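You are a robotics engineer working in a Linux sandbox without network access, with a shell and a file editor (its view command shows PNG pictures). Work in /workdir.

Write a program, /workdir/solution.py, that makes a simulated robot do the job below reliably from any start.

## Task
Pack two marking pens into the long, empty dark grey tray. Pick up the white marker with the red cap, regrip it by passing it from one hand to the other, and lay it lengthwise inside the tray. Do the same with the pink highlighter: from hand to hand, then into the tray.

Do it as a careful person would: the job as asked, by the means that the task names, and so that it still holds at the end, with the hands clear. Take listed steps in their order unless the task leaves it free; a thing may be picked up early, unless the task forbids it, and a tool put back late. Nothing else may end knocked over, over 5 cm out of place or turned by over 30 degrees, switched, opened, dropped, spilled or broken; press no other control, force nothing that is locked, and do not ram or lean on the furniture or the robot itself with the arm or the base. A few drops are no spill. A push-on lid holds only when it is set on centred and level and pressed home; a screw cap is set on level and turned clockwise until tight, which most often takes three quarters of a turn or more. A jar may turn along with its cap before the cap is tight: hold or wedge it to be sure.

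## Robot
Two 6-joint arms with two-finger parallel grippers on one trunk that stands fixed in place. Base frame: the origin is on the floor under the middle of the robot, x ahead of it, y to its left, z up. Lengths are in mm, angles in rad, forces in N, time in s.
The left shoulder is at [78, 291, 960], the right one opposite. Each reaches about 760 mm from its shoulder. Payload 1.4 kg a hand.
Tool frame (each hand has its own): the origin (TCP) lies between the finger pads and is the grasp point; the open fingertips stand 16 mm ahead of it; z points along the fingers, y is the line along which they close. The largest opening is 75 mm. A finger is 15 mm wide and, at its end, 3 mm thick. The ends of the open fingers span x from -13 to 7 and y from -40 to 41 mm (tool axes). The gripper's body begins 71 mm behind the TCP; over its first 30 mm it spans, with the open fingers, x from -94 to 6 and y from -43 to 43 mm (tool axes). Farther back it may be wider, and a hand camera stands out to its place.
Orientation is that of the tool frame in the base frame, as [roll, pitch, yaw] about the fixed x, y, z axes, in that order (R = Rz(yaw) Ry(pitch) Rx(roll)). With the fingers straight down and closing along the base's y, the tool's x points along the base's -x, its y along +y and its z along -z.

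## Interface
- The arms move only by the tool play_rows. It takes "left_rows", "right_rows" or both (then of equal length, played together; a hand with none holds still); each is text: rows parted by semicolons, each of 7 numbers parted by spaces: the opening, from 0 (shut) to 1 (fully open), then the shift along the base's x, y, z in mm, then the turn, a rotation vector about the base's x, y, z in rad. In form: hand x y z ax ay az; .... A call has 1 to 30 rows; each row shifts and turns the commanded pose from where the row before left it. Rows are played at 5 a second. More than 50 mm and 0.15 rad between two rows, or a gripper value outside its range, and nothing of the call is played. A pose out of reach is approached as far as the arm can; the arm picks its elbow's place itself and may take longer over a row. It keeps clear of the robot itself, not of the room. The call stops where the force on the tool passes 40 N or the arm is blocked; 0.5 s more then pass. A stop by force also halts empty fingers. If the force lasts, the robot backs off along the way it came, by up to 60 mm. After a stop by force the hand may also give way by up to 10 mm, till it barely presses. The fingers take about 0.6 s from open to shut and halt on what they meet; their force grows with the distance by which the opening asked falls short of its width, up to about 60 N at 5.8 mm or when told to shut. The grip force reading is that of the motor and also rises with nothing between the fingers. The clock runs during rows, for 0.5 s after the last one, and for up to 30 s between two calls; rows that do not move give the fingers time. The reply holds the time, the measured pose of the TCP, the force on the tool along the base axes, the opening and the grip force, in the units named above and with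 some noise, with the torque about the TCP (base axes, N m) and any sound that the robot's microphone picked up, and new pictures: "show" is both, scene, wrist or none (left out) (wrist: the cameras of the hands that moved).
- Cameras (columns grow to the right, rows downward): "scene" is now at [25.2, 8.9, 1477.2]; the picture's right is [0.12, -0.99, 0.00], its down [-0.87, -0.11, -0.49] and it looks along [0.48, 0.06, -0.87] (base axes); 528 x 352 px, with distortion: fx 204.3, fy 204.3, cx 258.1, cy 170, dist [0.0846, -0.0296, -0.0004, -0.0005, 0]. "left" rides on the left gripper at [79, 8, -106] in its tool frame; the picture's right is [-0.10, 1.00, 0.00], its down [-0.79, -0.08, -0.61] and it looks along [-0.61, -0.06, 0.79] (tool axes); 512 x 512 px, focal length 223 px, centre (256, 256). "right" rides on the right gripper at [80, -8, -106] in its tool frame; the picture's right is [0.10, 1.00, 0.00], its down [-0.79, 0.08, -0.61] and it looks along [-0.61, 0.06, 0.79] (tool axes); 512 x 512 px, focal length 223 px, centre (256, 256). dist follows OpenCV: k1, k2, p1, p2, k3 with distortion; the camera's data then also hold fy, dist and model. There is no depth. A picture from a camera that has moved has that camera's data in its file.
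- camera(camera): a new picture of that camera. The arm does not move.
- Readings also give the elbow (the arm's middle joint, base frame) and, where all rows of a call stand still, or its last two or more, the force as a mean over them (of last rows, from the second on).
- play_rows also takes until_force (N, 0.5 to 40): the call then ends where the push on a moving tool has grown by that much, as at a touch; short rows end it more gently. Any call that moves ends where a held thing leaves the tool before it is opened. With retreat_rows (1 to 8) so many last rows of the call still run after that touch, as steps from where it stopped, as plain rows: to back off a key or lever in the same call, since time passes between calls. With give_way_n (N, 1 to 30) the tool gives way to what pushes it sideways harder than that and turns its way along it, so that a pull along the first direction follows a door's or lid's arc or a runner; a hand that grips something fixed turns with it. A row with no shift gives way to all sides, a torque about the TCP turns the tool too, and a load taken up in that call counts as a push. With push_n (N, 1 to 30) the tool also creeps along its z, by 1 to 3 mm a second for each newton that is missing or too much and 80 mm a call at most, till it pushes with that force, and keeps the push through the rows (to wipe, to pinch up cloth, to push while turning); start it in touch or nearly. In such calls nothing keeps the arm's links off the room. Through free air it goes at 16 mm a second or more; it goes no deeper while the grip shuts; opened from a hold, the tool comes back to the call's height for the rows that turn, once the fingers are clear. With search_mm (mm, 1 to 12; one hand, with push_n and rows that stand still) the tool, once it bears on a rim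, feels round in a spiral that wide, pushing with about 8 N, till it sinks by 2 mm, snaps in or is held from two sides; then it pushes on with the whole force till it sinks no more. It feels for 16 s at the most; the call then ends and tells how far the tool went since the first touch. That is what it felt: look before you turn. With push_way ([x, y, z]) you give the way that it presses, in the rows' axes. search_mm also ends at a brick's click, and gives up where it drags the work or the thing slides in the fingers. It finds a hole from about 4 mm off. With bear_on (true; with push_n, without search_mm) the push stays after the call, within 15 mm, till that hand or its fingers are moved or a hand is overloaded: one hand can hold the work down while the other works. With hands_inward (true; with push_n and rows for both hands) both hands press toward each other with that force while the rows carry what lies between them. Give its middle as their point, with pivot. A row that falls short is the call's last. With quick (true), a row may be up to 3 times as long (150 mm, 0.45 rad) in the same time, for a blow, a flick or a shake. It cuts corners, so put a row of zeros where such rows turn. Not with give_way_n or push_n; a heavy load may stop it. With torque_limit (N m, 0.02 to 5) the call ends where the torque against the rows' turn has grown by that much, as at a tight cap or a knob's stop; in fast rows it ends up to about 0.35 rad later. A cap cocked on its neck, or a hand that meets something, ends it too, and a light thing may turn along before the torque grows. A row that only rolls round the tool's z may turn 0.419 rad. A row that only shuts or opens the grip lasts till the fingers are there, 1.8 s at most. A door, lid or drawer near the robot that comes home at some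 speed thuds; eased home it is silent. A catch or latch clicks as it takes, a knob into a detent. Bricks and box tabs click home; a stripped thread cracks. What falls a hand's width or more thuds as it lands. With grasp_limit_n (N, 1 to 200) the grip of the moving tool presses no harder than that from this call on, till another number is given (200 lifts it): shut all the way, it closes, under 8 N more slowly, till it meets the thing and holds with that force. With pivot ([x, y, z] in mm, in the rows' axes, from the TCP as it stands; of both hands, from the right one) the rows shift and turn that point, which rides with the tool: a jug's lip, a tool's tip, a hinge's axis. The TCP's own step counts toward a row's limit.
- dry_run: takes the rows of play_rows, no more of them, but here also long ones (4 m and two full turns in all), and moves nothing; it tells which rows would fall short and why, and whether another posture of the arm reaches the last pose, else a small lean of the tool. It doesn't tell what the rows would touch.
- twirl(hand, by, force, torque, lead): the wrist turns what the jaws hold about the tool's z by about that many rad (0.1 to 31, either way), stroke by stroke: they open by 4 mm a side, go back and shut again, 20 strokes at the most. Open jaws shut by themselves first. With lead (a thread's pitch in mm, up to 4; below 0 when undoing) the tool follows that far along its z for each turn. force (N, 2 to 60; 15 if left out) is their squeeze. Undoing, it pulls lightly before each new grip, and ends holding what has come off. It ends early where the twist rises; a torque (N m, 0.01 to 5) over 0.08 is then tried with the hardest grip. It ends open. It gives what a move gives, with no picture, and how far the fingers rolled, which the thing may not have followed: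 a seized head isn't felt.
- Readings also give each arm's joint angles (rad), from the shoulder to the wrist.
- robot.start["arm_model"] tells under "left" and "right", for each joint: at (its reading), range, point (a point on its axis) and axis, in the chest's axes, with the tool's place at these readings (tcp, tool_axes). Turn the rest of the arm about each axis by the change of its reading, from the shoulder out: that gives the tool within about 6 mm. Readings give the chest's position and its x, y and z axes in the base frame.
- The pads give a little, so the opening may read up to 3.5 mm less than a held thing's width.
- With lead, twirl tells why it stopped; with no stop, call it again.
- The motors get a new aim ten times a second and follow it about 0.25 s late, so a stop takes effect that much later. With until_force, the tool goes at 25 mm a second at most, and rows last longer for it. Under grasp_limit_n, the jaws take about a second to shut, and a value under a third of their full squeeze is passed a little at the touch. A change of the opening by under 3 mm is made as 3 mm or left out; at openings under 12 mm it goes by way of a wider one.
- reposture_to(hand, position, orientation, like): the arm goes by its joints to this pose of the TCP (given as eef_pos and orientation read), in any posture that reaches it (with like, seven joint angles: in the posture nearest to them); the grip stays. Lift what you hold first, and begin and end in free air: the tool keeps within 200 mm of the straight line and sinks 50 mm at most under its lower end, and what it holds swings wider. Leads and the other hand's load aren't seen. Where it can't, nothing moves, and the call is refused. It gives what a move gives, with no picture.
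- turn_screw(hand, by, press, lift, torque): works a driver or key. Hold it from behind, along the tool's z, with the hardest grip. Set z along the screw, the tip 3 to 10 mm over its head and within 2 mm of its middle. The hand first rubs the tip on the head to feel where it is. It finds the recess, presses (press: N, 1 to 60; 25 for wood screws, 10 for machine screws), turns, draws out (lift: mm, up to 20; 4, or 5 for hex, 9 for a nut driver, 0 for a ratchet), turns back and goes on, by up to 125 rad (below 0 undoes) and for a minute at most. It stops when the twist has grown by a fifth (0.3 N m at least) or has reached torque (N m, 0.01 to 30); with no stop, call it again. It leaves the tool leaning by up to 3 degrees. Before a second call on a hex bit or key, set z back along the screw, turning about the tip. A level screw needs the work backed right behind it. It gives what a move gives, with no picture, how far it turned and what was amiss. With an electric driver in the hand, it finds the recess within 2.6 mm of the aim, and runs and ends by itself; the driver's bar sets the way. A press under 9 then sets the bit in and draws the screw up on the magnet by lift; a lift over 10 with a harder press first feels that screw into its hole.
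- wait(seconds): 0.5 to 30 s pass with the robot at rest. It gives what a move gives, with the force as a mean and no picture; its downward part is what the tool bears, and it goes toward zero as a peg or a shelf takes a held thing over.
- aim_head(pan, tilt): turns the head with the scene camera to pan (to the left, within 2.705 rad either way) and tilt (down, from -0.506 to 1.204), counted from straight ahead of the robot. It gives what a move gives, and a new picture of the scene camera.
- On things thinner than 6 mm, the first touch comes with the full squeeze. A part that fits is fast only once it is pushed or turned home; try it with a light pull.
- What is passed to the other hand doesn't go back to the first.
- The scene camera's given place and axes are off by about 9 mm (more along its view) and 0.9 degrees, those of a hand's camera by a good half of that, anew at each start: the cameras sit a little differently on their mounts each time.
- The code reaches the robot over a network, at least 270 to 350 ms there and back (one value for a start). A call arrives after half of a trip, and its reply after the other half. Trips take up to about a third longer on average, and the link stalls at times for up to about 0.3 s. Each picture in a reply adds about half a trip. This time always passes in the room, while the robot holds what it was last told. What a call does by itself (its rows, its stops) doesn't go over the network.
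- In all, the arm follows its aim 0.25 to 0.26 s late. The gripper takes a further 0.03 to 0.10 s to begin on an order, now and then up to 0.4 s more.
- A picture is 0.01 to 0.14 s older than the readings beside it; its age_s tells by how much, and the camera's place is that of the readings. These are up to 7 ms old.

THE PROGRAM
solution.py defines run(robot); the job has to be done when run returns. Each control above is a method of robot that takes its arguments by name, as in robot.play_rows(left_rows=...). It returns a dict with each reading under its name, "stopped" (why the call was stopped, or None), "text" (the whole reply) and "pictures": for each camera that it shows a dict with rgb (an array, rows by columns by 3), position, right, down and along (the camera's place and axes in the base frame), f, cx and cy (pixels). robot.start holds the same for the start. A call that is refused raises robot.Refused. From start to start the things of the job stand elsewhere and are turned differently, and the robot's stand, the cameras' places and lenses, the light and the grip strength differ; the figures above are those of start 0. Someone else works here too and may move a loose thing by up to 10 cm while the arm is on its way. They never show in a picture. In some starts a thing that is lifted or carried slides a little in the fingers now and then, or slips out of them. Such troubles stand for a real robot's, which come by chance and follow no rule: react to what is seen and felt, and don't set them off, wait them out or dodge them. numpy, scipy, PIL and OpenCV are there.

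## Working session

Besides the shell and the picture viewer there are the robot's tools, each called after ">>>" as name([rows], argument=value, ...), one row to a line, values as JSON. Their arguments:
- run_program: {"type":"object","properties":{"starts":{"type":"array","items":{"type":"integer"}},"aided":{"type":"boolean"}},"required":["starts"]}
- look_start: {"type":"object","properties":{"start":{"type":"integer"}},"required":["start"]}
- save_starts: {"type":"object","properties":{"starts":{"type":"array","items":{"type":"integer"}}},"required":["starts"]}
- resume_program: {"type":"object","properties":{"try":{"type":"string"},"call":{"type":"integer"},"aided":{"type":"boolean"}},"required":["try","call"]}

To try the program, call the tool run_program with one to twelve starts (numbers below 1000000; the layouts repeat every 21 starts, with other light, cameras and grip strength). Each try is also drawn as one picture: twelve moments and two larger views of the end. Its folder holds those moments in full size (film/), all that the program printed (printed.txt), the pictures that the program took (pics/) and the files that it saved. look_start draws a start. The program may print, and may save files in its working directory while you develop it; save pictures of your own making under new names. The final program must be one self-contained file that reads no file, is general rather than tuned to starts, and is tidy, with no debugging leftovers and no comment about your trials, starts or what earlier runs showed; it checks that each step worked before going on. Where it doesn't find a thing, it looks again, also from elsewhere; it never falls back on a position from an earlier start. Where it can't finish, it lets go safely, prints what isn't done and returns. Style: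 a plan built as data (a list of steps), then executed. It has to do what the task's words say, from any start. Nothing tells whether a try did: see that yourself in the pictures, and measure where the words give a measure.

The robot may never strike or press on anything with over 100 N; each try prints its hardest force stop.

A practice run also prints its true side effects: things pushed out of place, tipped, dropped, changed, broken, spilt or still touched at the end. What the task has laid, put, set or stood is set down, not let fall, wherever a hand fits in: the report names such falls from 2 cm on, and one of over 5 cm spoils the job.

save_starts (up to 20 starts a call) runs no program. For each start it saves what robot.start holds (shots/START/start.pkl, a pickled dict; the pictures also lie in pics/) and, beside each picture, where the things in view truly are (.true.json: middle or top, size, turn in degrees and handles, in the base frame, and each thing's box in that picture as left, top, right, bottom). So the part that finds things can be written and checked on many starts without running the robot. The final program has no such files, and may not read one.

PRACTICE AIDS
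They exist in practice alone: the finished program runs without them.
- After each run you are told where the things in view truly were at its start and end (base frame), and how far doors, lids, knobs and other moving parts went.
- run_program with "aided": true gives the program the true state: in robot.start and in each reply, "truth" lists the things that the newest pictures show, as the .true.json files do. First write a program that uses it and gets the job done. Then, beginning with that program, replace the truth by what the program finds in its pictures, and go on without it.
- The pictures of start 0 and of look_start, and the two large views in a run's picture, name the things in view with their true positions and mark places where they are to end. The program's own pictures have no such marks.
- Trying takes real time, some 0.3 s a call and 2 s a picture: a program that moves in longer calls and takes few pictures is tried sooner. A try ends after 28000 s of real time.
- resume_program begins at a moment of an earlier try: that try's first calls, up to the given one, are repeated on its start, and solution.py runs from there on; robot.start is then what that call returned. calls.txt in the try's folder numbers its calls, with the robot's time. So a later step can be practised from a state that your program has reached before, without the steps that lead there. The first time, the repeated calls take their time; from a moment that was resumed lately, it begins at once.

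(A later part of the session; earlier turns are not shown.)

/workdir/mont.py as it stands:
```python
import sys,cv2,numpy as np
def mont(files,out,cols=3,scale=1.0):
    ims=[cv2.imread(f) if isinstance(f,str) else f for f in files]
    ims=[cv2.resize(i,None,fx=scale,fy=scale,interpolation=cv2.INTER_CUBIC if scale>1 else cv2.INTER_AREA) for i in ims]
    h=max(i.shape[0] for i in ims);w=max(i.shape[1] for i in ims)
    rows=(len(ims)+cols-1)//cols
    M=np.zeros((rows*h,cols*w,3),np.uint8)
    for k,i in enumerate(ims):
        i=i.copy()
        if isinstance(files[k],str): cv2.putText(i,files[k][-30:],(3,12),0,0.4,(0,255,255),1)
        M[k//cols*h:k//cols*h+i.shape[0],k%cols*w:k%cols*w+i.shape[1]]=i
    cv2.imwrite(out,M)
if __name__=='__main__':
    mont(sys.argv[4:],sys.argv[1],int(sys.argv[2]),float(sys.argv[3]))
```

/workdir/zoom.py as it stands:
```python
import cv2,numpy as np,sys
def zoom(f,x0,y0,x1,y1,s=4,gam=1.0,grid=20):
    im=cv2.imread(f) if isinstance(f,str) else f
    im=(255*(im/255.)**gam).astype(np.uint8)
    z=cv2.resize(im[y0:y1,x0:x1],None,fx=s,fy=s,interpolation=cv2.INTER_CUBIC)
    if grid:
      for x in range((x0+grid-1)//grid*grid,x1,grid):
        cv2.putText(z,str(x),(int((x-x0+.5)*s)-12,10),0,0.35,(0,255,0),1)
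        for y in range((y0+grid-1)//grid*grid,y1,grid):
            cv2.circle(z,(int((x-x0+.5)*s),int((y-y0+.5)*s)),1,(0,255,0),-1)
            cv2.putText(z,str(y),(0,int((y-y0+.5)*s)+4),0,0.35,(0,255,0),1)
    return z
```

```bash
cd /workdir && ls && cat src/a_geom.py src/b_things.py src/c1_view.py
```

```text
cols.pkl
e1.py
e2.py
explib.py
fits.pkl
kin.py
lib.py
mont.py
mounts.pkl
ov.py
pick.py
pics
runs
seq.py
shots
solution.py
src
start0
t1.py
t2.py
t3.py
t4.py
t5.py
t6.py
t7.py
t8.py
t9.py
u1.py
u10.py
u11.py
u12.py
u2.py
u3.py
u4.py
u5.py
u6.py
u7.py
u8.py
u9.py
v
zoom.py
"""Pack the marker and the highlighter into the tray, each passed from hand to hand.

Lengths are in mm and angles in rad. A pose is a 4 x 4 matrix; the x axis of a thing's pose
runs along its length. The head camera finds the things, and the hand cameras, each
calibrated on its own fingers, guide the last centimetres of every move.
"""
from dataclasses import dataclass
from itertools import product

import cv2
import numpy as np
from scipy.optimize import least_squares
from scipy.spatial.transform import Rotation

HANDS = ("left", "right")
SIDE = {"left": 1.0, "right": -1.0}
OTHER = {"left": "right", "right": "left"}
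UP = np.array([0.0, 0.0, 1.0])


# ---------------------------------------------------------------- geometry

def unit(v):
    v = np.asarray(v, float)
    return v / np.maximum(np.linalg.norm(v, axis=-1, keepdims=True), 1e-9)


def pose(position=(0, 0, 0), axes=np.eye(3)):
    position, axes = np.asarray(position, float), np.asarray(axes, float)
    result = np.zeros(np.broadcast_shapes(position.shape[:-1], axes.shape[:-2]) + (4, 4))
    result[..., :3, :3], result[..., :3, 3], result[..., 3, 3] = axes, position, 1
    return result


def turn(vector):
    return Rotation.from_rotvec(vector).as_matrix()


def flat_pose(position, yaw):
    return pose(position, turn(np.multiply.outer(yaw, UP)))


def reversed_pose(frame):
    return frame @ flat_pose((0, 0, 0), np.pi)


def yaw_of(frame):
    return np.arctan2(frame[1, 0], frame[0, 0])


def shifted(frame, shift):
    """The pose moved along the base's axes."""
    return pose(shift) @ frame


def drawn_back(frame, distance):
    """The tool pose moved back along its own fingers."""
    return frame @ pose((0, 0, -distance))


def transform(frame, points):
    return np.asarray(points, float) @ np.swapaxes(frame[..., :3, :3], -1, -2) + frame[..., None, :3, 3]


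def step_between(start, end):
    """Shift and rotation vector, in base axes, that lead from one pose to the other."""
    rotation = end[..., :3, :3] @ np.swapaxes(start[..., :3, :3], -1, -2)
    shift = end[..., :3, 3] - start[..., :3, 3]
    return np.concatenate([shift, Rotation.from_matrix(rotation).as_rotvec()], -1)


def grid(*axes):
    return np.array(list(product(*axes)), float)


def ramp(value, low, high):
    return np.clip((value - low) / (high - low), 0, 1)


class Kinematics:
    """Forward and inverse kinematics of one arm, for many poses at once."""

    WEIGHT = np.array([1, 1, 1, 200, 200, 200.0])
    STRAIGHT_ELBOW = 0.3

    def __init__(self, model, chest):
        limits = np.array(model["range"], float)
        self.moving = limits[:, 1] > limits[:, 0]
        self.low, self.high = limits[self.moving].T
        self.low[2] = self.STRAIGHT_ELBOW
        self.home = np.array(model["at"])[self.moving]
        self.points = np.array(model["point"])[self.moving] + chest
        self.axes = unit(np.array(model["axis"])[self.moving])
        tool_axes = Rotation.from_matrix(np.transpose(model["tool_axes"])).as_matrix()
        self.tool = pose(np.add(model["tcp"], chest), tool_axes)

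    def forward(self, joints):
        """Tool poses and Jacobians for rows of joint angles."""
        frame, axes, points = pose(np.zeros((len(joints), 3))), [], []
        for axis, point, angle in zip(self.axes, self.points, (joints - self.home).T):
            axes.append(frame[:, :3, :3] @ axis)
            points.append(frame[:, :3, :3] @ point + frame[:, :3, 3])
            rotation = turn(np.outer(angle, axis))
            frame = frame @ pose(point - rotation @ point, rotation)
        frame = frame @ self.tool
        columns = np.concatenate([np.cross(axes, frame[:, :3, 3] - points), axes], -1)
        return frame, columns.transpose(1, 2, 0)

    def inverse(self, targets):
        """Joint angles for the poses, and their room to the joint limits (-1: out of reach)."""
        targets = np.reshape(targets, (-1, 4, 4))
        joints = np.tile(self.home, (len(targets), 1))
        for _ in range(30):
            frame, jacobian = self.forward(joints)
            error = step_between(frame, targets) * self.WEIGHT
            miss = np.linalg.norm(error, axis=1)
            if miss.max() < 0.05:
                break
            weighted = np.swapaxes(jacobian, 1, 2) * self.WEIGHT
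            normal = weighted @ np.swapaxes(weighted, 1, 2) + 50 * np.eye(6)
            step = np.linalg.solve(normal, weighted @ error[..., None])[..., 0]
            step /= np.maximum(1, np.abs(step).max(1, keepdims=True) / 0.4)
            joints = np.clip(joints + step, self.low, self.high)
        room = np.minimum(joints - self.low, self.high - joints).min(1)
        return joints, np.where(miss < 1, room, -1.0)


# ---------------------------------------------------------------- the things and the gripper

@dataclass(frozen=True)
class Pen:
    """A pen: its radius along its axis, the cap last, and its bands (colour, from, to)."""
    name: str
    profile: tuple
    bands: tuple
    half_width: float

    @property
    def half_length(self):
        return self.profile[-1][0]

    @property
    def half_height(self):
        return self.half_width

    def outlines(self, eye):
        """For each band, its colour and the loop round what an eye there sees of it."""
        facing = np.arctan2(eye[2], eye[1])
        edge = np.arccos(min(self.half_width / (np.hypot(*eye[1:]) + 1e-9), 1))
        sweep = np.linspace(0, 1, 10, endpoint=False)
        for colour, start, end in self.bands:
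            along, angle = [], []
            for way, first, last in ((1, start, end), (-1, end, start)):
                side = np.linspace(first, last, 2 + int(abs(last - first) / 5), endpoint=False)
                shows_face = way * eye[0] > way * last >= self.half_length
                arc = 2 * (np.pi - edge) if shows_face else -2 * edge
                along += [*side, *np.full(len(sweep), last)]
                angle += [*np.full(len(side), way * edge), *(way * (edge + arc * sweep))]
            radius, angle = np.interp(along, *zip(*self.profile)), facing + np.array(angle)
            yield colour, np.stack([along, radius * np.cos(angle), radius * np.sin(angle)], -1)


@dataclass(frozen=True)
class Tray:
    name: str
    half_length: float
    half_width: float
    half_height: float
    corner: float

    @property
    def bands(self):
        return (("grey", -self.half_length, self.half_length),)

    def outlines(self, eye):
        """The loop along the foot of the walls that face the eye and the rim of the others."""
        angle = np.linspace(0, 2 * np.pi, 96, endpoint=False)
        half = np.array([self.half_length, self.half_width])
        ray = np.stack([np.cos(angle), np.sin(angle)], -1)
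        border = ray / np.abs(ray).max(1, keepdims=True) * half
        core = np.clip(border, self.corner - half, half - self.corner)
        outward = unit(border - core)
        rim = core + self.corner * outward
        faces_eye = ((eye[:2] - rim) * outward).sum(1) > 0
        yield "grey", np.column_stack([rim, np.where(faces_eye, -1, 1) * self.half_height])


MARKER = Pen("white marker", ((-67.5, 8.55), (18.7, 8.55), (19.0, 9.15), (62.0, 9.15), (67.5, 7.2)),
             (("red", -67.5, -59.3), ("white", -59.3, 18.7), ("red", 21.0, 67.5)), 8.8)
HIGHLIGHTER = Pen("pink highlighter", ((-61.0, 8.1), (17.0, 8.1), (17.5, 8.55), (55.5, 8.55), (61.0, 6.8)),
                  (("white", -61.0, -52.8), ("pink", -52.8, 61.0)), 8.3)
TRAY = Tray("tray", 86.7, 49.0, 8.7, 9.0)
TRAY_FLOOR = 3.0
DESK_HEIGHT = 750.0

FULL_GAP = 75.0
FINGERTIP = np.array([1.5, 0.0, 15.5])
TIP_HALF_WIDTH = 5.0
# One finger as the hand camera sees it, y from its inner face: back edge, tip, outer edge.
FINGER_OUTLINE = np.array([(-40.2, 1.1, -30.6), (-20.6, 1.1, -2.8), (-3.6, 1.1, 15.7), (6.4, 1.1, 15.4),
                           (6.4, 2.6, 15.4), (5.1, 7.6, -9.0), (6.5, 24.6, -54.3)])
# Outermost corners of the gripper's body, its camera and the wrist.
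HAND_CORNERS = np.vstack([grid((-94, 6), (-48, 48), (-62, -100)),
                          grid((100,), (-22, 22), (-95, -125)),
                          grid((-85, -5), (-40, 40), (-170,))])


def both_fingers(points, gap):
    finger = np.asarray(points, float) + (0, gap / 2, 0)
    return np.array([finger, finger * (1, -1, 1)])


def lowest_tip(tool, gap):
    corners = both_fingers(FINGER_OUTLINE[2:5], gap).reshape(-1, 3)
    return transform(tool, corners)[..., 2].min(-1)

# ---------------------------------------------------------------- pictures

def sample(image, pixels):
    """The values of a grey image at the pixels; NaN outside it."""
    places = np.ascontiguousarray(pixels, np.float32).reshape(-1, pixels.shape[-2], 2)
    return cv2.remap(image, places, None, cv2.INTER_LINEAR, borderValue=np.nan).reshape(pixels.shape[:-1])


def blurred(image, sigma):
    return cv2.GaussianBlur(np.asarray(image, np.float32), (0, 0), sigma)


def stated_frame(picture):
    return pose(picture["position"], np.transpose([picture[k] for k in ("right", "down", "along")]))


class View:
    """A picture with its camera's pose, and how well each pixel fits each colour."""

    def __init__(self, picture, frame):
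        self.frame = frame
        self.focal = np.array([picture["f"], picture.get("fy", picture["f"])])
        self.centre = np.array([picture["cx"], picture["cy"]]) - 0.5
        self.distortion = picture.get("dist", (0, 0))[:2]
        self.channels = cv2.split(blurred(picture["rgb"], 0.7))
        red, green, blue = np.log(np.add(self.channels, 8))
        self.tones = np.array([red - green, blue - green, green])
        self.colours = {}

    def project(self, points):
        local = (points - self.frame[:3, 3]) @ self.frame[:3, :3]
        flat = local[..., :2] / np.maximum(local[..., 2:], 1.0)
        k1, k2 = self.distortion
        if k1 or k2:
            square = np.minimum((flat ** 2).sum(-1, keepdims=True), 3.0)
            flat = flat * (1 + k1 * square + k2 * square ** 2)
        return flat * self.focal + self.centre

    def sort_colours(self, wood):
        """Tell the colours by their hue against the wood's, which light and shadow leave alone."""
        red, blue, light = self.tones - np.float32(wood)[:, None, None]
        wooden = ramp(np.hypot(red, blue), 0.13, 0.07)
        light -= np.average(light, weights=wooden + 1e-3)
        glare = np.clip(light, 0, 0.6)
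        plain = ramp(red + blue, 0.12, 0.05) * ramp(blue + 0.1 * glare, 0.0, 0.04)
        self.colours = {
            "wood": wooden,
            "red": ramp(red - np.maximum(blue, -2 * blue), 0.2, 0.45),
            "pink": ramp(red + blue + 0.2 * glare, 0.14, 0.3) * ramp(blue - 0.25 * np.maximum(red, 0), 0.04, 0.11),
            "white": plain * ramp(blue - red, 0.07, 0.16) * ramp(blue - 0.1 * light, 0.18, 0.13),
            "grey": ramp(blue - red - 0.15 * light, 0.09, 0.38)}

    def hide(self, polygons):
        """Leave out what lies in or next to these outlines of pixels."""
        hidden = np.zeros(self.tones.shape[1:], np.uint8)
        for polygon in polygons:
            cv2.fillConvexPoly(hidden, cv2.convexHull(np.round(polygon).astype(np.int32)), 1)
        hidden = cv2.dilate(hidden, np.ones((5, 5))) > 0
        for image in self.colours.values():
            image[hidden] = np.nan


def maximise(score, spread, start=0.0, rounds=12, count=200):
    """Parameters with the highest score, by a search that narrows round its best draws."""
    random = np.random.default_rng(0)
    spread = np.asarray(spread, float)
    draws = start + random.normal(size=(8 * count, len(spread))) * spread
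    draws[0] = start
    for _ in range(rounds):
        best = draws[np.argsort(-score(draws))[:count // 8]]
        first, second, third = best[random.integers(len(best), size=(3, count))]
        jitter = random.normal(size=first.shape) * spread / 50
        draws = np.vstack([best, first + 0.6 * (second - third) + jitter])
    return best[0]


def mount_shift(view, gap):
    """How far a hand's camera sits from its stated place, and how well the fingers then fit."""
    share = (np.arange(10)[:, None, None] + 0.5) / 10
    edges = np.diff(FINGER_OUTLINE, axis=0)
    points, onward = (both_fingers((FINGER_OUTLINE[:-1] + s * edges).reshape(-1, 3), gap)
                      for s in (share, share + 0.01))
    along = unit(view.project(onward) - view.project(points))
    outward = (along[..., ::-1] * [[[1, -1]], [[-1, 1]]]).reshape(-1, 2)
    shift = np.zeros(3)
    for width, spread in ((4.0, (6, 6, 14)), (1.2, (1, 1, 3))):
        light = blurred(np.log(view.channels[0] + 25), width / 3)

        def contrast(shifts):
            pixels = view.project(points.reshape(-1, 3) - (shifts @ view.frame[:3, :3].T)[:, None])
            step = sample(light, pixels + width * outward) - sample(light, pixels - width * outward)
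            return np.nan_to_num(np.tanh(step / 0.6)).mean(1)

        shift = maximise(contrast, spread, shift, count=500)
    return view.frame[:3, :3] @ shift, contrast(shift[None])[0]
```

```bash
cd /workdir && cat src/c2_fit.py src/c3_find.py src/d_arms.py src/e_plan.py
```

```text
# ---------------------------------------------------------------- finding things in a picture

class Outline:
    """The edges of a thing's coloured bands, as a view would show them at about this pose."""

    def __init__(self, view, thing, frame):
        colours, loops = zip(*thing.outlines((np.linalg.inv(frame) @ view.frame)[:3, 3]))
        ends = np.cumsum([len(loop) for loop in loops])
        self.view, self.points = view, np.vstack(loops)
        self.parts = [(view.colours[c], slice(end - len(loop), end)) for c, loop, end in zip(colours, loops, ends)]
        across = []
        for pixels in np.split(self.pixels(frame), ends[:-1]):
            normal = (np.roll(pixels, -1, 0) - np.roll(pixels, 1, 0))[:, ::-1] * (0.5, -0.5)
            across.extend(normal * np.sign((normal * pixels).sum()))
        self.outward, self.lengths = unit(across), np.linalg.norm(across, axis=1)

    def pixels(self, frames):
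        return self.view.project(transform(frames, self.points))

    def match(self, pixels, width):
        """For each point, how far its band's colour lies inside and not outside; NaN if hidden."""
        pairs = np.array([pixels - width * self.outward, pixels + width * self.outward])
        inside, outside = np.concatenate([sample(image, pairs[..., part, :]) for image, part in self.parts], -1)
        return inside - outside

    def nearest_edges(self, frame, reach):
        """The pixels of the sharpest fitting edge across each point, and a weight for each."""
        offsets = np.linspace(-reach, reach, 33)
        pixels = self.pixels(frame) + offsets[:, None, None] * self.outward
        steps = [sample(c, pixels - 0.8 * self.outward) - sample(c, pixels + 0.8 * self.outward)
                 for c in self.view.channels]
        strength = np.nan_to_num(np.linalg.norm(steps, axis=0) * ramp(self.match(pixels, 3.0), 0.05, 0.45))
        best = (strength * (1 - 0.4 * (offsets[:, None] / reach) ** 2)).argmax(0), np.arange(len(self.points))
        return pixels[best], ramp(strength[best], 2, 14) * self.lengths


@dataclass(frozen=True)
class Sighting:
    """A thing's pose, how well its outline fits there, and how much of that is in view."""
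    frame: np.ndarray
    quality: float
    seen: float


def fit(view, thing, guess, spread):
    """The pose near the guess that suits the picture; spread: its doubt in the thing's axes."""
    spread, change = np.asarray(spread, float), np.zeros(6)

    def frames(changes):
        return guess @ pose((changes * spread)[..., :3], turn((changes * spread)[..., 3:]))

    def score(changes):
        pixels = outline.pixels(frames(changes))
        matched = np.nan_to_num(outline.match(pixels, width) + outline.match(pixels, width / 3))
        return matched @ outline.lengths / 2 - 3.0 * (changes ** 2).sum(1)

    def misfit(change):
        off = ((outline.pixels(frames(change)) - edges) * outline.outward).sum(1)
        return np.append(np.sign(off) * np.sqrt(0.3 * weights * np.log1p(off ** 2)), change)

    for width, reach in ((5.0, 1.2), (3.0, 0.4)):
        outline = Outline(view, thing, frames(change))
        change = maximise(score, reach * (spread > 0), change, rounds=8)
    for reach in (5.0, 4.0, 2.5):
        outline = Outline(view, thing, frames(change))
        edges, weights = outline.nearest_edges(frames(change), reach)
        change = least_squares(misfit, change, method="lm", max_nfev=150).x
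    match = outline.match(outline.pixels(frames(change)), 3.0)
    seen = np.isfinite(match) @ outline.lengths
    quality = np.nan_to_num(match) @ outline.lengths / max(seen, 40)
    return Sighting(frames(change), quality, np.isfinite(match).mean())


def likely_places(view, thing, centre, extent, count=3):
    """Level poses round the centre where the colours suit the thing best, with their scores."""
    cell = thing.half_width ** 0.5
    xs, ys = (np.arange(-half, half, cell) for half in extent)
    places = centre + grid(xs, ys, (0,)).reshape(len(xs), len(ys), 3)
    pixels = view.project(places)
    top = {name: sample(image, pixels) for name, image in view.colours.items()}
    bare = np.nan_to_num(np.max([top["wood"], top["white"] / 2, top["grey"] * (thing is not TRAY)], 0), nan=0.9)
    top["grey"] = np.maximum(top["grey"], np.maximum(top["red"], top["pink"]) / 2)
    top = {name: np.nan_to_num(image - 0.5) for name, image in top.items()}
    radius = int((np.hypot(thing.half_length, thing.half_width) + 25) / cell)
    offsets = np.mgrid[-radius:radius + 1, -radius:radius + 1] * cell
    yaws, scores = np.radians(np.arange(0, 180 if thing is TRAY else 360, 7.5)), []

    def mean_over(image, mask):
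        return cv2.filter2D(image, -1, np.float32(mask / mask.sum()), borderType=cv2.BORDER_CONSTANT)

    for yaw in yaws:
        along, across = np.tensordot(turn(-yaw * UP)[:2, :2], offsets, 1)
        beyond = np.maximum(np.abs(along) - thing.half_length, np.abs(across) - thing.half_width)
        contrasts, weights = [], []
        for colour, start, end in thing.bands:
            level = np.abs(np.clip(along, -thing.half_length, thing.half_length) - (start + end) / 2)
            band = level <= (end - start) / 2 + 0.01
            contrasts.append(mean_over(top[colour], band & (beyond < -2))
                             - mean_over(top[colour], band & (beyond > 4) & (beyond < 16)))
            weights.append(min(end - start, 45))
        alone = mean_over(bare, (beyond > 8) & (beyond < 25))
        scores.append(np.average(contrasts, 0, weights) * alone)
    best, best_yaw, found = np.max(scores, 0), yaws[np.argmax(scores, 0)], []
    for _ in range(count):
        peak = np.unravel_index(best.argmax(), best.shape)
        found.append((float(best[peak]), flat_pose(places[peak], best_yaw[peak])))
        best[np.linalg.norm(places - places[peak], axis=-1) < 0.7 * thing.half_length] = -1
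    return found


def find_lying(view, thing, expected):
    """The best sighting of a thing that lies where it is expected, or was moved from there."""
    places = likely_places(view, thing, expected[:3, 3], (210, 210), 2)
    guesses = [expected] + [frame for score, frame in places if score >= 0.75 * places[0][0]]
    if thing is not TRAY:
        guesses += [reversed_pose(frame) for frame in guesses[1:]]
    spread = (8, 7, 7, 0.04 * (thing is TRAY), 0.05, 0.08)
    return max((fit(view, thing, guess, spread) for guess in guesses), key=lambda s: s.quality * s.seen ** 0.3)


def bare_depth(view):
    """How far ahead of the robot the bare desk ends and the other things begin."""
    xs, ys = np.arange(480, 800, 4), np.arange(-350, 351, 10)
    wood = sample(view.colours["wood"], view.project(grid(xs, ys, (DESK_HEIGHT,))))
    return float(xs[np.nan_to_num(wood - 0.65).reshape(len(xs), -1).mean(1).cumsum().argmax()])

# ---------------------------------------------------------------- moving the arms

class Arms:
    """Both arms. Keeps the commanded poses, and leads the soft joints by their friction."""

    FRICTION_LEAD = np.array([0.002, 0.013, 0.008, 0.008, 0.004, 0.004])
    ROW_SHIFT, ROW_TURN, CALL_ROWS = 32.0, 0.11, 30

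    def __init__(self, robot):
        self.robot = robot
        self.readings = dict(robot.start)
        chest = np.array(robot.start["chest position"], float)
        self.model = {h: Kinematics(robot.start["arm_model"][h], chest) for h in HANDS}
        self.command = {h: self.tool(h) for h in HANDS}
        self.opening = {h: min(self.gap(h), FULL_GAP) for h in HANDS}

    def tool(self, hand):
        axes = Rotation.from_euler("xyz", self.readings[hand + "_orientation"]).as_matrix()
        return pose(self.readings[hand + "_eef_pos"], axes)

    def gap(self, hand):
        return float(self.readings[hand + "_finger_gap"])

    def move(self, routes, gaps=None, look=False, pace=1.0, rest=1, **options):
        """Take each hand through its list of poses; False if the robot stopped on the way."""
        self.opening.update(gaps or {})
        paths = {h: self._commanded_path(h, route) for h, route in routes.items()}
        lengths = {h: self._row_lengths(path) for h, path in paths.items()}
        count = int(np.ceil(1.25 * max(l[-1] for l in lengths.values()) / pace))
        clock = np.linspace(0, 1, count + 1)
        progress = np.append(clock - 0.25 * np.sin(2 * np.pi * clock) / (2 * np.pi), np.ones(rest))
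        poses = {h: self._resample(paths[h], lengths[h], progress) for h in paths}
        for first in range(0, len(progress) - 1, self.CALL_ROWS):
            last = min(first + self.CALL_ROWS, len(progress) - 1)
            rows = {h + "_rows": self._rows(h, p[first:last + 1]) for h, p in poses.items()}
            if look and last == len(progress) - 1:
                rows["show"] = "wrist"
            self.readings.update(self.robot.play_rows(**rows, **options))
            stopped = bool(self.readings["stopped"])
            for hand in poses:
                self.command[hand] = self.tool(hand) if stopped else poses[hand][last]
            if stopped:
                return False
        return True

    def settle(self, hand, goal, tolerance=2.0):
        """Nudge the hand till it reads within the tolerance of the goal."""
        for _ in range(3):
            if np.linalg.norm(step_between(self.tool(hand), goal)[:3]) < tolerance:
                break
            self.move({hand: [goal]})

    def set_gap(self, hand, gap, **options):
        return self.move({hand: []}, {hand: gap}, rest=2, **options)

    def swing(self, hand, start, goal):
        """Poses on the way that the joints take, which stays within their ranges."""
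        ends, _ = self.model[hand].inverse([start, goal])
        count = 1 + int(np.abs(ends[1] - ends[0]).max() / 0.12)
        return list(self.model[hand].forward(np.linspace(*ends, count + 1)[1:])[0])

    def _commanded_path(self, hand, route):
        if not len(route):
            return np.array([self.command[hand]] * 2)
        model = self.model[hand]
        commanded, *joints = model.inverse([self.command[hand], self.tool(hand), *route])[0]
        lead, aims = commanded - joints[0], []
        for before, after in zip(joints, joints[1:]):
            way = after - before
            limit = np.maximum(self.FRICTION_LEAD, lead * np.sign(way) * (np.abs(way) < 0.05))
            lead = np.clip(lead + 3 * way, -limit, limit)
            aims.append(np.clip(after + lead, model.low, model.high))
        return np.array([self.command[hand], *model.forward(np.array(aims))[0]])

    def _row_lengths(self, path):
        steps = step_between(path[:-1], path[1:])
        rows = np.maximum(np.linalg.norm(steps[:, :3], axis=1) / self.ROW_SHIFT,
                          np.linalg.norm(steps[:, 3:], axis=1) / self.ROW_TURN)
        return np.append(0, np.cumsum(rows + 1e-6))

    @staticmethod
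    def _resample(path, lengths, progress):
        place = np.interp(progress * lengths[-1], lengths, np.arange(len(path)))
        index = np.minimum(place.astype(int), len(path) - 2)
        step = step_between(path[index], path[index + 1]) * (place - index)[:, None]
        return pose(path[index, :3, 3] + step[:, :3], turn(step[:, 3:]) @ path[index, :3, :3])

    def _rows(self, hand, poses):
        opening = np.clip(self.opening[hand] / FULL_GAP, 0, 1)
        return ";".join(" ".join(f"{value:.5f}" for value in (opening, *step))
                        for step in step_between(poses[:-1], poses[1:]))


# ---------------------------------------------------------------- choosing grips

GRIP_OFFSET = 29.0
HANDOVER_ROLL = np.radians(62)
HANDOVER_HEIGHT = 85.0
NEAR, FAR = 1, -1
# Pitches (degrees: least, best, most) at which the two hands clear each other at the handover.
PITCHES = {NEAR: (-35, -15, -5), FAR: (-30, -5, 5)}


@dataclass(frozen=True)
class Grip:
    """How a hand stands to a pen whose x axis points to the side of the hand's camera."""
    end: int
    roll: float
    pitch: float
    cost: float = 0.0


def tool_on_pen(end, roll, pitch, depth):
    """Tool pose in the pen's frame, with the fingertips reaching depth past its axis."""
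    zero = np.zeros_like(roll + pitch)
    rolled = pose((end * GRIP_OFFSET, 0, 0), turn(np.stack([np.pi + roll + zero, zero, zero], -1)))
    reach = depth - TIP_HALF_WIDTH * np.abs(np.sin(pitch)) + zero
    pitched = pose(np.stack([zero, zero, reach], -1), turn(np.stack([zero, pitch + zero, zero], -1)))
    return rolled @ pitched @ pose(-FINGERTIP)


def best_grip(model, lying, end, free_depth, pitches=None):
    """The most upright grip within reach on a lying pen, and the pen's pose turned to suit it."""
    least, best, most = np.radians(PITCHES[end])
    if pitches is None:
        pitches = np.arange(least, most + 0.01, np.radians(5))
    flip, roll, pitch = grid((0, 1), np.radians(np.arange(-40, 41, 5)), pitches).T
    pens = np.array([lying, reversed_pose(lying)])[flip.astype(int)]
    tools = pens @ tool_on_pen(end, roll, pitch, 9.0)
    room = model.inverse([tools, drawn_back(tools, 50)])[1].reshape(2, -1).min(0)
    overhang = transform(tools, HAND_CORNERS)[..., 0].max(1) + 25 - free_depth
    cost = ((roll / 0.25) ** 2 + (roll / 0.35) ** 6 + ((pitch - best) / 0.5) ** 2
            + 8 * ramp(room, 0.3, 0.0) ** 2 + 1000 * (room < 0.03) + (np.maximum(overhang, 0) / 15) ** 2)
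    index = cost.argmin()
    return Grip(end, roll[index], pitch[index], cost[index]), pens[index]


def handover_tool(hand, end, pitch, depth):
    """Tool pose in the frame of the pen as it is passed, each hand leaning in from its side."""
    return tool_on_pen(end, SIDE[hand] * HANDOVER_ROLL, pitch, depth)
```

```bash
cd /workdir && cat e2.py src/dbg.py lib.py; ls runs src
```

```text
def run(robot):
    R=Recorder(robot);A=Arms(R)
    def mv(tag,routes,*a,**k):
        R.tag=tag;ok=A.move(routes,*a,**k)
        R.log[-1].update(cmd=dict(A.command),goal={h:r[-1] for h,r in routes.items() if len(r)})
        for h,r in routes.items():
            e=step_between(r[-1],A.tool(h)) if len(r) else np.zeros(6)
            print(len(R.log)-1,tag,h[0],A.readings['time'],A.tool(h)[:3,3],'err',e[:3],np.degrees(e[3:]),'tip %.1f'%lowest_tip(A.tool(h),A.gap(h)),'F',A.readings[h+'_force'],'gap',A.gap(h),A.readings[h+'_grip_force'],A.readings['stopped'])
    def tp(n):
        t=R.thing(n);return flat_pose(t['centre'],np.radians(t.get('yaw',0)))
    def say(n): print('      truth',*[v for k,v in R.thing(n).items() if k not in('size','box')])
    try:
        park={h:pose((370,SIDE[h]*440,905),turn([0,np.pi,0])) for h in HANDS}
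        mv('park',{h:A.swing(h,A.tool(h),park[h]) for h in HANDS},look=True)
        R.tag='survey';R.aim_head(pan=0,tilt=0.95)
        for name,pen,g,lane in [('marker pen',MARKER,'right',22),('highlighter',HIGHLIGHTER,'left',-22)]:
            t=OTHER[g];fd=660
            spot=tp('craft stick tray')@pose((0,lane,2))
            costs={e:best_grip(A.model[g],tp(name),e,fd)[0].cost+best_grip(A.model[t],spot,-e,fd)[0].cost for e in (NEAR,FAR)}
            end=min(costs,key=costs.get);print(costs)
            for k in range(3):
                P0=tp(name);G,P=best_grip(A.model[g],P0,end,fd);print(G)
                T=P@tool_on_pen(end,G.roll,G.pitch,pen.radius)
                mv('pick100',{g:A.swing(g,A.tool(g),drawn_back(T,100))},{g:75},look=True)
                mv('pick35',{g:[drawn_back(T,35)]},{g:44},look=True)
                if np.linalg.norm(tp(name)[:3,3]-P0[:3,3])<3:break
            mv('touch',{g:[T,shifted(T,-8*UP)]},look=True,pace=.4)
            mv('unload',{g:[shifted(A.tool(g),0.7*UP)]})
            mv('close',{g:[]},{g:0},rest=2);say(name)
            mv('lift',{g:[shifted(drawn_back(T,40),30*UP)]},look=True);say(name)
            Gp,Pp=best_grip(A.model[t],spot,-end,fd);print(Gp)
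            H=flat_pose((460,tp('craft stick tray')[1,3]+SIDE[g]*110,750+HANDOVER_HEIGHT),np.pi)
            TA=H@handover_tool(g,end,G.pitch,pen.radius);TB=H@handover_tool(t,-end,Gp.pitch,11)
            mv('ho70',{g:A.swing(g,A.tool(g),TA),t:A.swing(t,A.tool(t),drawn_back(TB,120))+[drawn_back(TB,70)]},{t:60},look=True);say(name)
            mv('ho30',{g:[TA],t:[drawn_back(TB,30)]},{t:44},look=True);say(name)
            mv('ho0',{g:[],t:[TB]},look=True);say(name)
            mv('hoclose',{g:[],t:[]},{t:0},rest=2);say(name)
            if A.gap(t)<8: print('missed');return
            mv('hoopen',{g:[]},{g:36},rest=2)
            mv('hoback',{t:[],g:[drawn_back(TA,70)]},look=True);say(name)
            for k in range(2):
                spot=tp('craft stick tray')@pose((0,lane,2))
                Gp,Pp=best_grip(A.model[t],spot,-end,fd,[Gp.pitch]);T=Pp@tool_on_pen(-end,Gp.roll,Gp.pitch,pen.radius)
                mv('put100',{g:A.swing(g,A.tool(g),park[g]),t:A.swing(t,A.tool(t),drawn_back(T,100))},look=True);say(name)
                mv('put40',{t:[drawn_back(T,40)]},look=True);say(name)
                if np.linalg.norm((tp('craft stick tray')@pose((0,lane,2))-spot)[:3,3])<3:break
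            mv('puttouch',{t:[T,shifted(T,-6*UP)]},look=True,pace=.4);say(name)
            mv('unload',{t:[shifted(A.tool(t),0.7*UP)]})
            mv('release',{t:[]},{t:27},rest=2);say(name)
            mv('putup',{t:[shifted(T,25*UP),drawn_back(T,100)]},look=True);say(name);print('   aim',spot[:3,3])
            mv('repark',{t:A.swing(t,A.tool(t),park[t])},{t:75})
            R.tag='check';R.camera(camera='scene');say(name)
    finally:
        R.save();print(' '*2500)

import pickle as _pk
np.set_printoptions(precision=1,suppress=True,linewidth=200)
class Recorder:
    def __init__(s,robot): s._r=robot;s.start=robot.start;s.Refused=robot.Refused;s.log=[dict(tag='start',reply=robot.start)];s.tag=''
    def __getattr__(s,n):
        f=getattr(s._r,n)
        def g(**k):
            r=f(**k);s.log.append(dict(tag=s.tag,call=n,args=k,reply=r));return r
        return g
    def thing(s,name):
        for e in s.log[::-1]:
            for k in e['reply'].get('truth',[]):
                if k['name']==name: return k
    def save(s): _pk.dump(s.log,open('log.pkl','wb'))
import glob,pickle,time,sys,os
for _f in sorted(glob.glob('src/[abc]*.py')): exec(compile(open(_f).read(),_f,'exec'))
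from mont import mont
from zoom import zoom
np.set_printoptions(precision=1,suppress=True,linewidth=220)
def tool(r,h): return pose(r[h+'_eef_pos'],Rotation.from_euler('xyz',r[h+'_orientation']).as_matrix())
def load(run): return pickle.load(open(f'runs/{run}/log.pkl','rb'))
RUNS=[f.split('/')[1] for f in sorted(glob.glob('runs/00[56]*/log.pkl'))]
def toolview(r,h):
    p=r['pictures'][h];return View(p,np.linalg.inv(tool(r,h))@stated_frame(p))
GD=np.c_[grid(np.arange(420,600,6),np.arange(-500,500,6)),np.full(30*167,750.)]
class Cal:
    def __init__(s,L):
        s.mount={};s.wood={}
        for h in HANDS:
            r=L[1]['reply'];v=toolview(r,h);sh,q=mount_shift(v,r[h+'_finger_gap']);s.mount[h]=shifted(v.frame,sh)
            v.frame=tool(r,h)@s.mount[h];uv=v.project(GD);ok=uv[:,1]<230
            s.wood[h]=[np.nanmedian(sample(t,uv[ok])) for t in v.tones]
        p=L[2]['reply']['pictures']['scene'];v=View(p,stated_frame(p));s.wood['scene']=[np.nanmedian(sample(t,v.project(GD))) for t in v.tones]
    def view(s,r,h):
        p=r['pictures'][h]
        v=View(p,tool(r,h)@s.mount[h] if h!='scene' else stated_frame(p));v.rgb=p['rgb'];v.wood=s.wood[h];v.sort_colours(s.wood[h])
        if h!='scene':
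            f=v.project(transform(tool(r,h),both_fingers(FINGER_OUTLINE,r[h+'_finger_gap'])))
            y=f[:,0,1].max()
            v.hide([*f,np.array([f[0,-1],f[1,-1],(f[0,-1,0],512),(f[1,-1,0],512)])])
        return v
def draw(v,items,s=2,box=None):
    x0,y0,x1,y1=box or (0,0,v.rgb.shape[1],v.rgb.shape[0])
    im=cv2.resize(v.rgb[y0:y1,x0:x1,::-1],None,fx=s,fy=s,interpolation=cv2.INTER_CUBIC)
    for thing,F,c in items:
        for o in [Outline(v,thing,F)]:
            for p,m in zip((o.pixels(F)-(x0,y0)+.5)*s-.5,o.match(o.pixels(F),2.5)):
                if abs(p).max()<5000: cv2.circle(im,tuple(np.round(p*8).astype(int)),8,c if m>0.4 else (255,128,0) if np.isnan(m) else (0,255,255),-1,cv2.LINE_AA,3)
    return im
def txt(im,*ls):
    for i,l in enumerate(ls): cv2.putText(im,l,(3,14+15*i),0,0.45,(0,0,0),3);cv2.putText(im,l,(3,14+15*i),0,0.45,(0,255,255),1)
    return im
def truth(r,name):
    for k in r.get('truth',[]):
        if k['name']==name: return flat_pose(k['centre'],np.radians(k.get('yaw',0)))
NAMES={MARKER:'marker pen',HIGHLIGHTER:'highlighter',TRAY:'craft stick tray'}
runs:
002_start20
003_start1
005_start0
005_start2
006_start1
006_start10
006_start12
006_start15
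006_start17
006_start3
006_start4
006_start5
006_start6
006_start7
006_start8
006_start9

src:
a_geom.py
b_things.py
c1_view.py
c2_fit.py
c3_find.py
d_arms.py
dbg.py
e_plan.py
```

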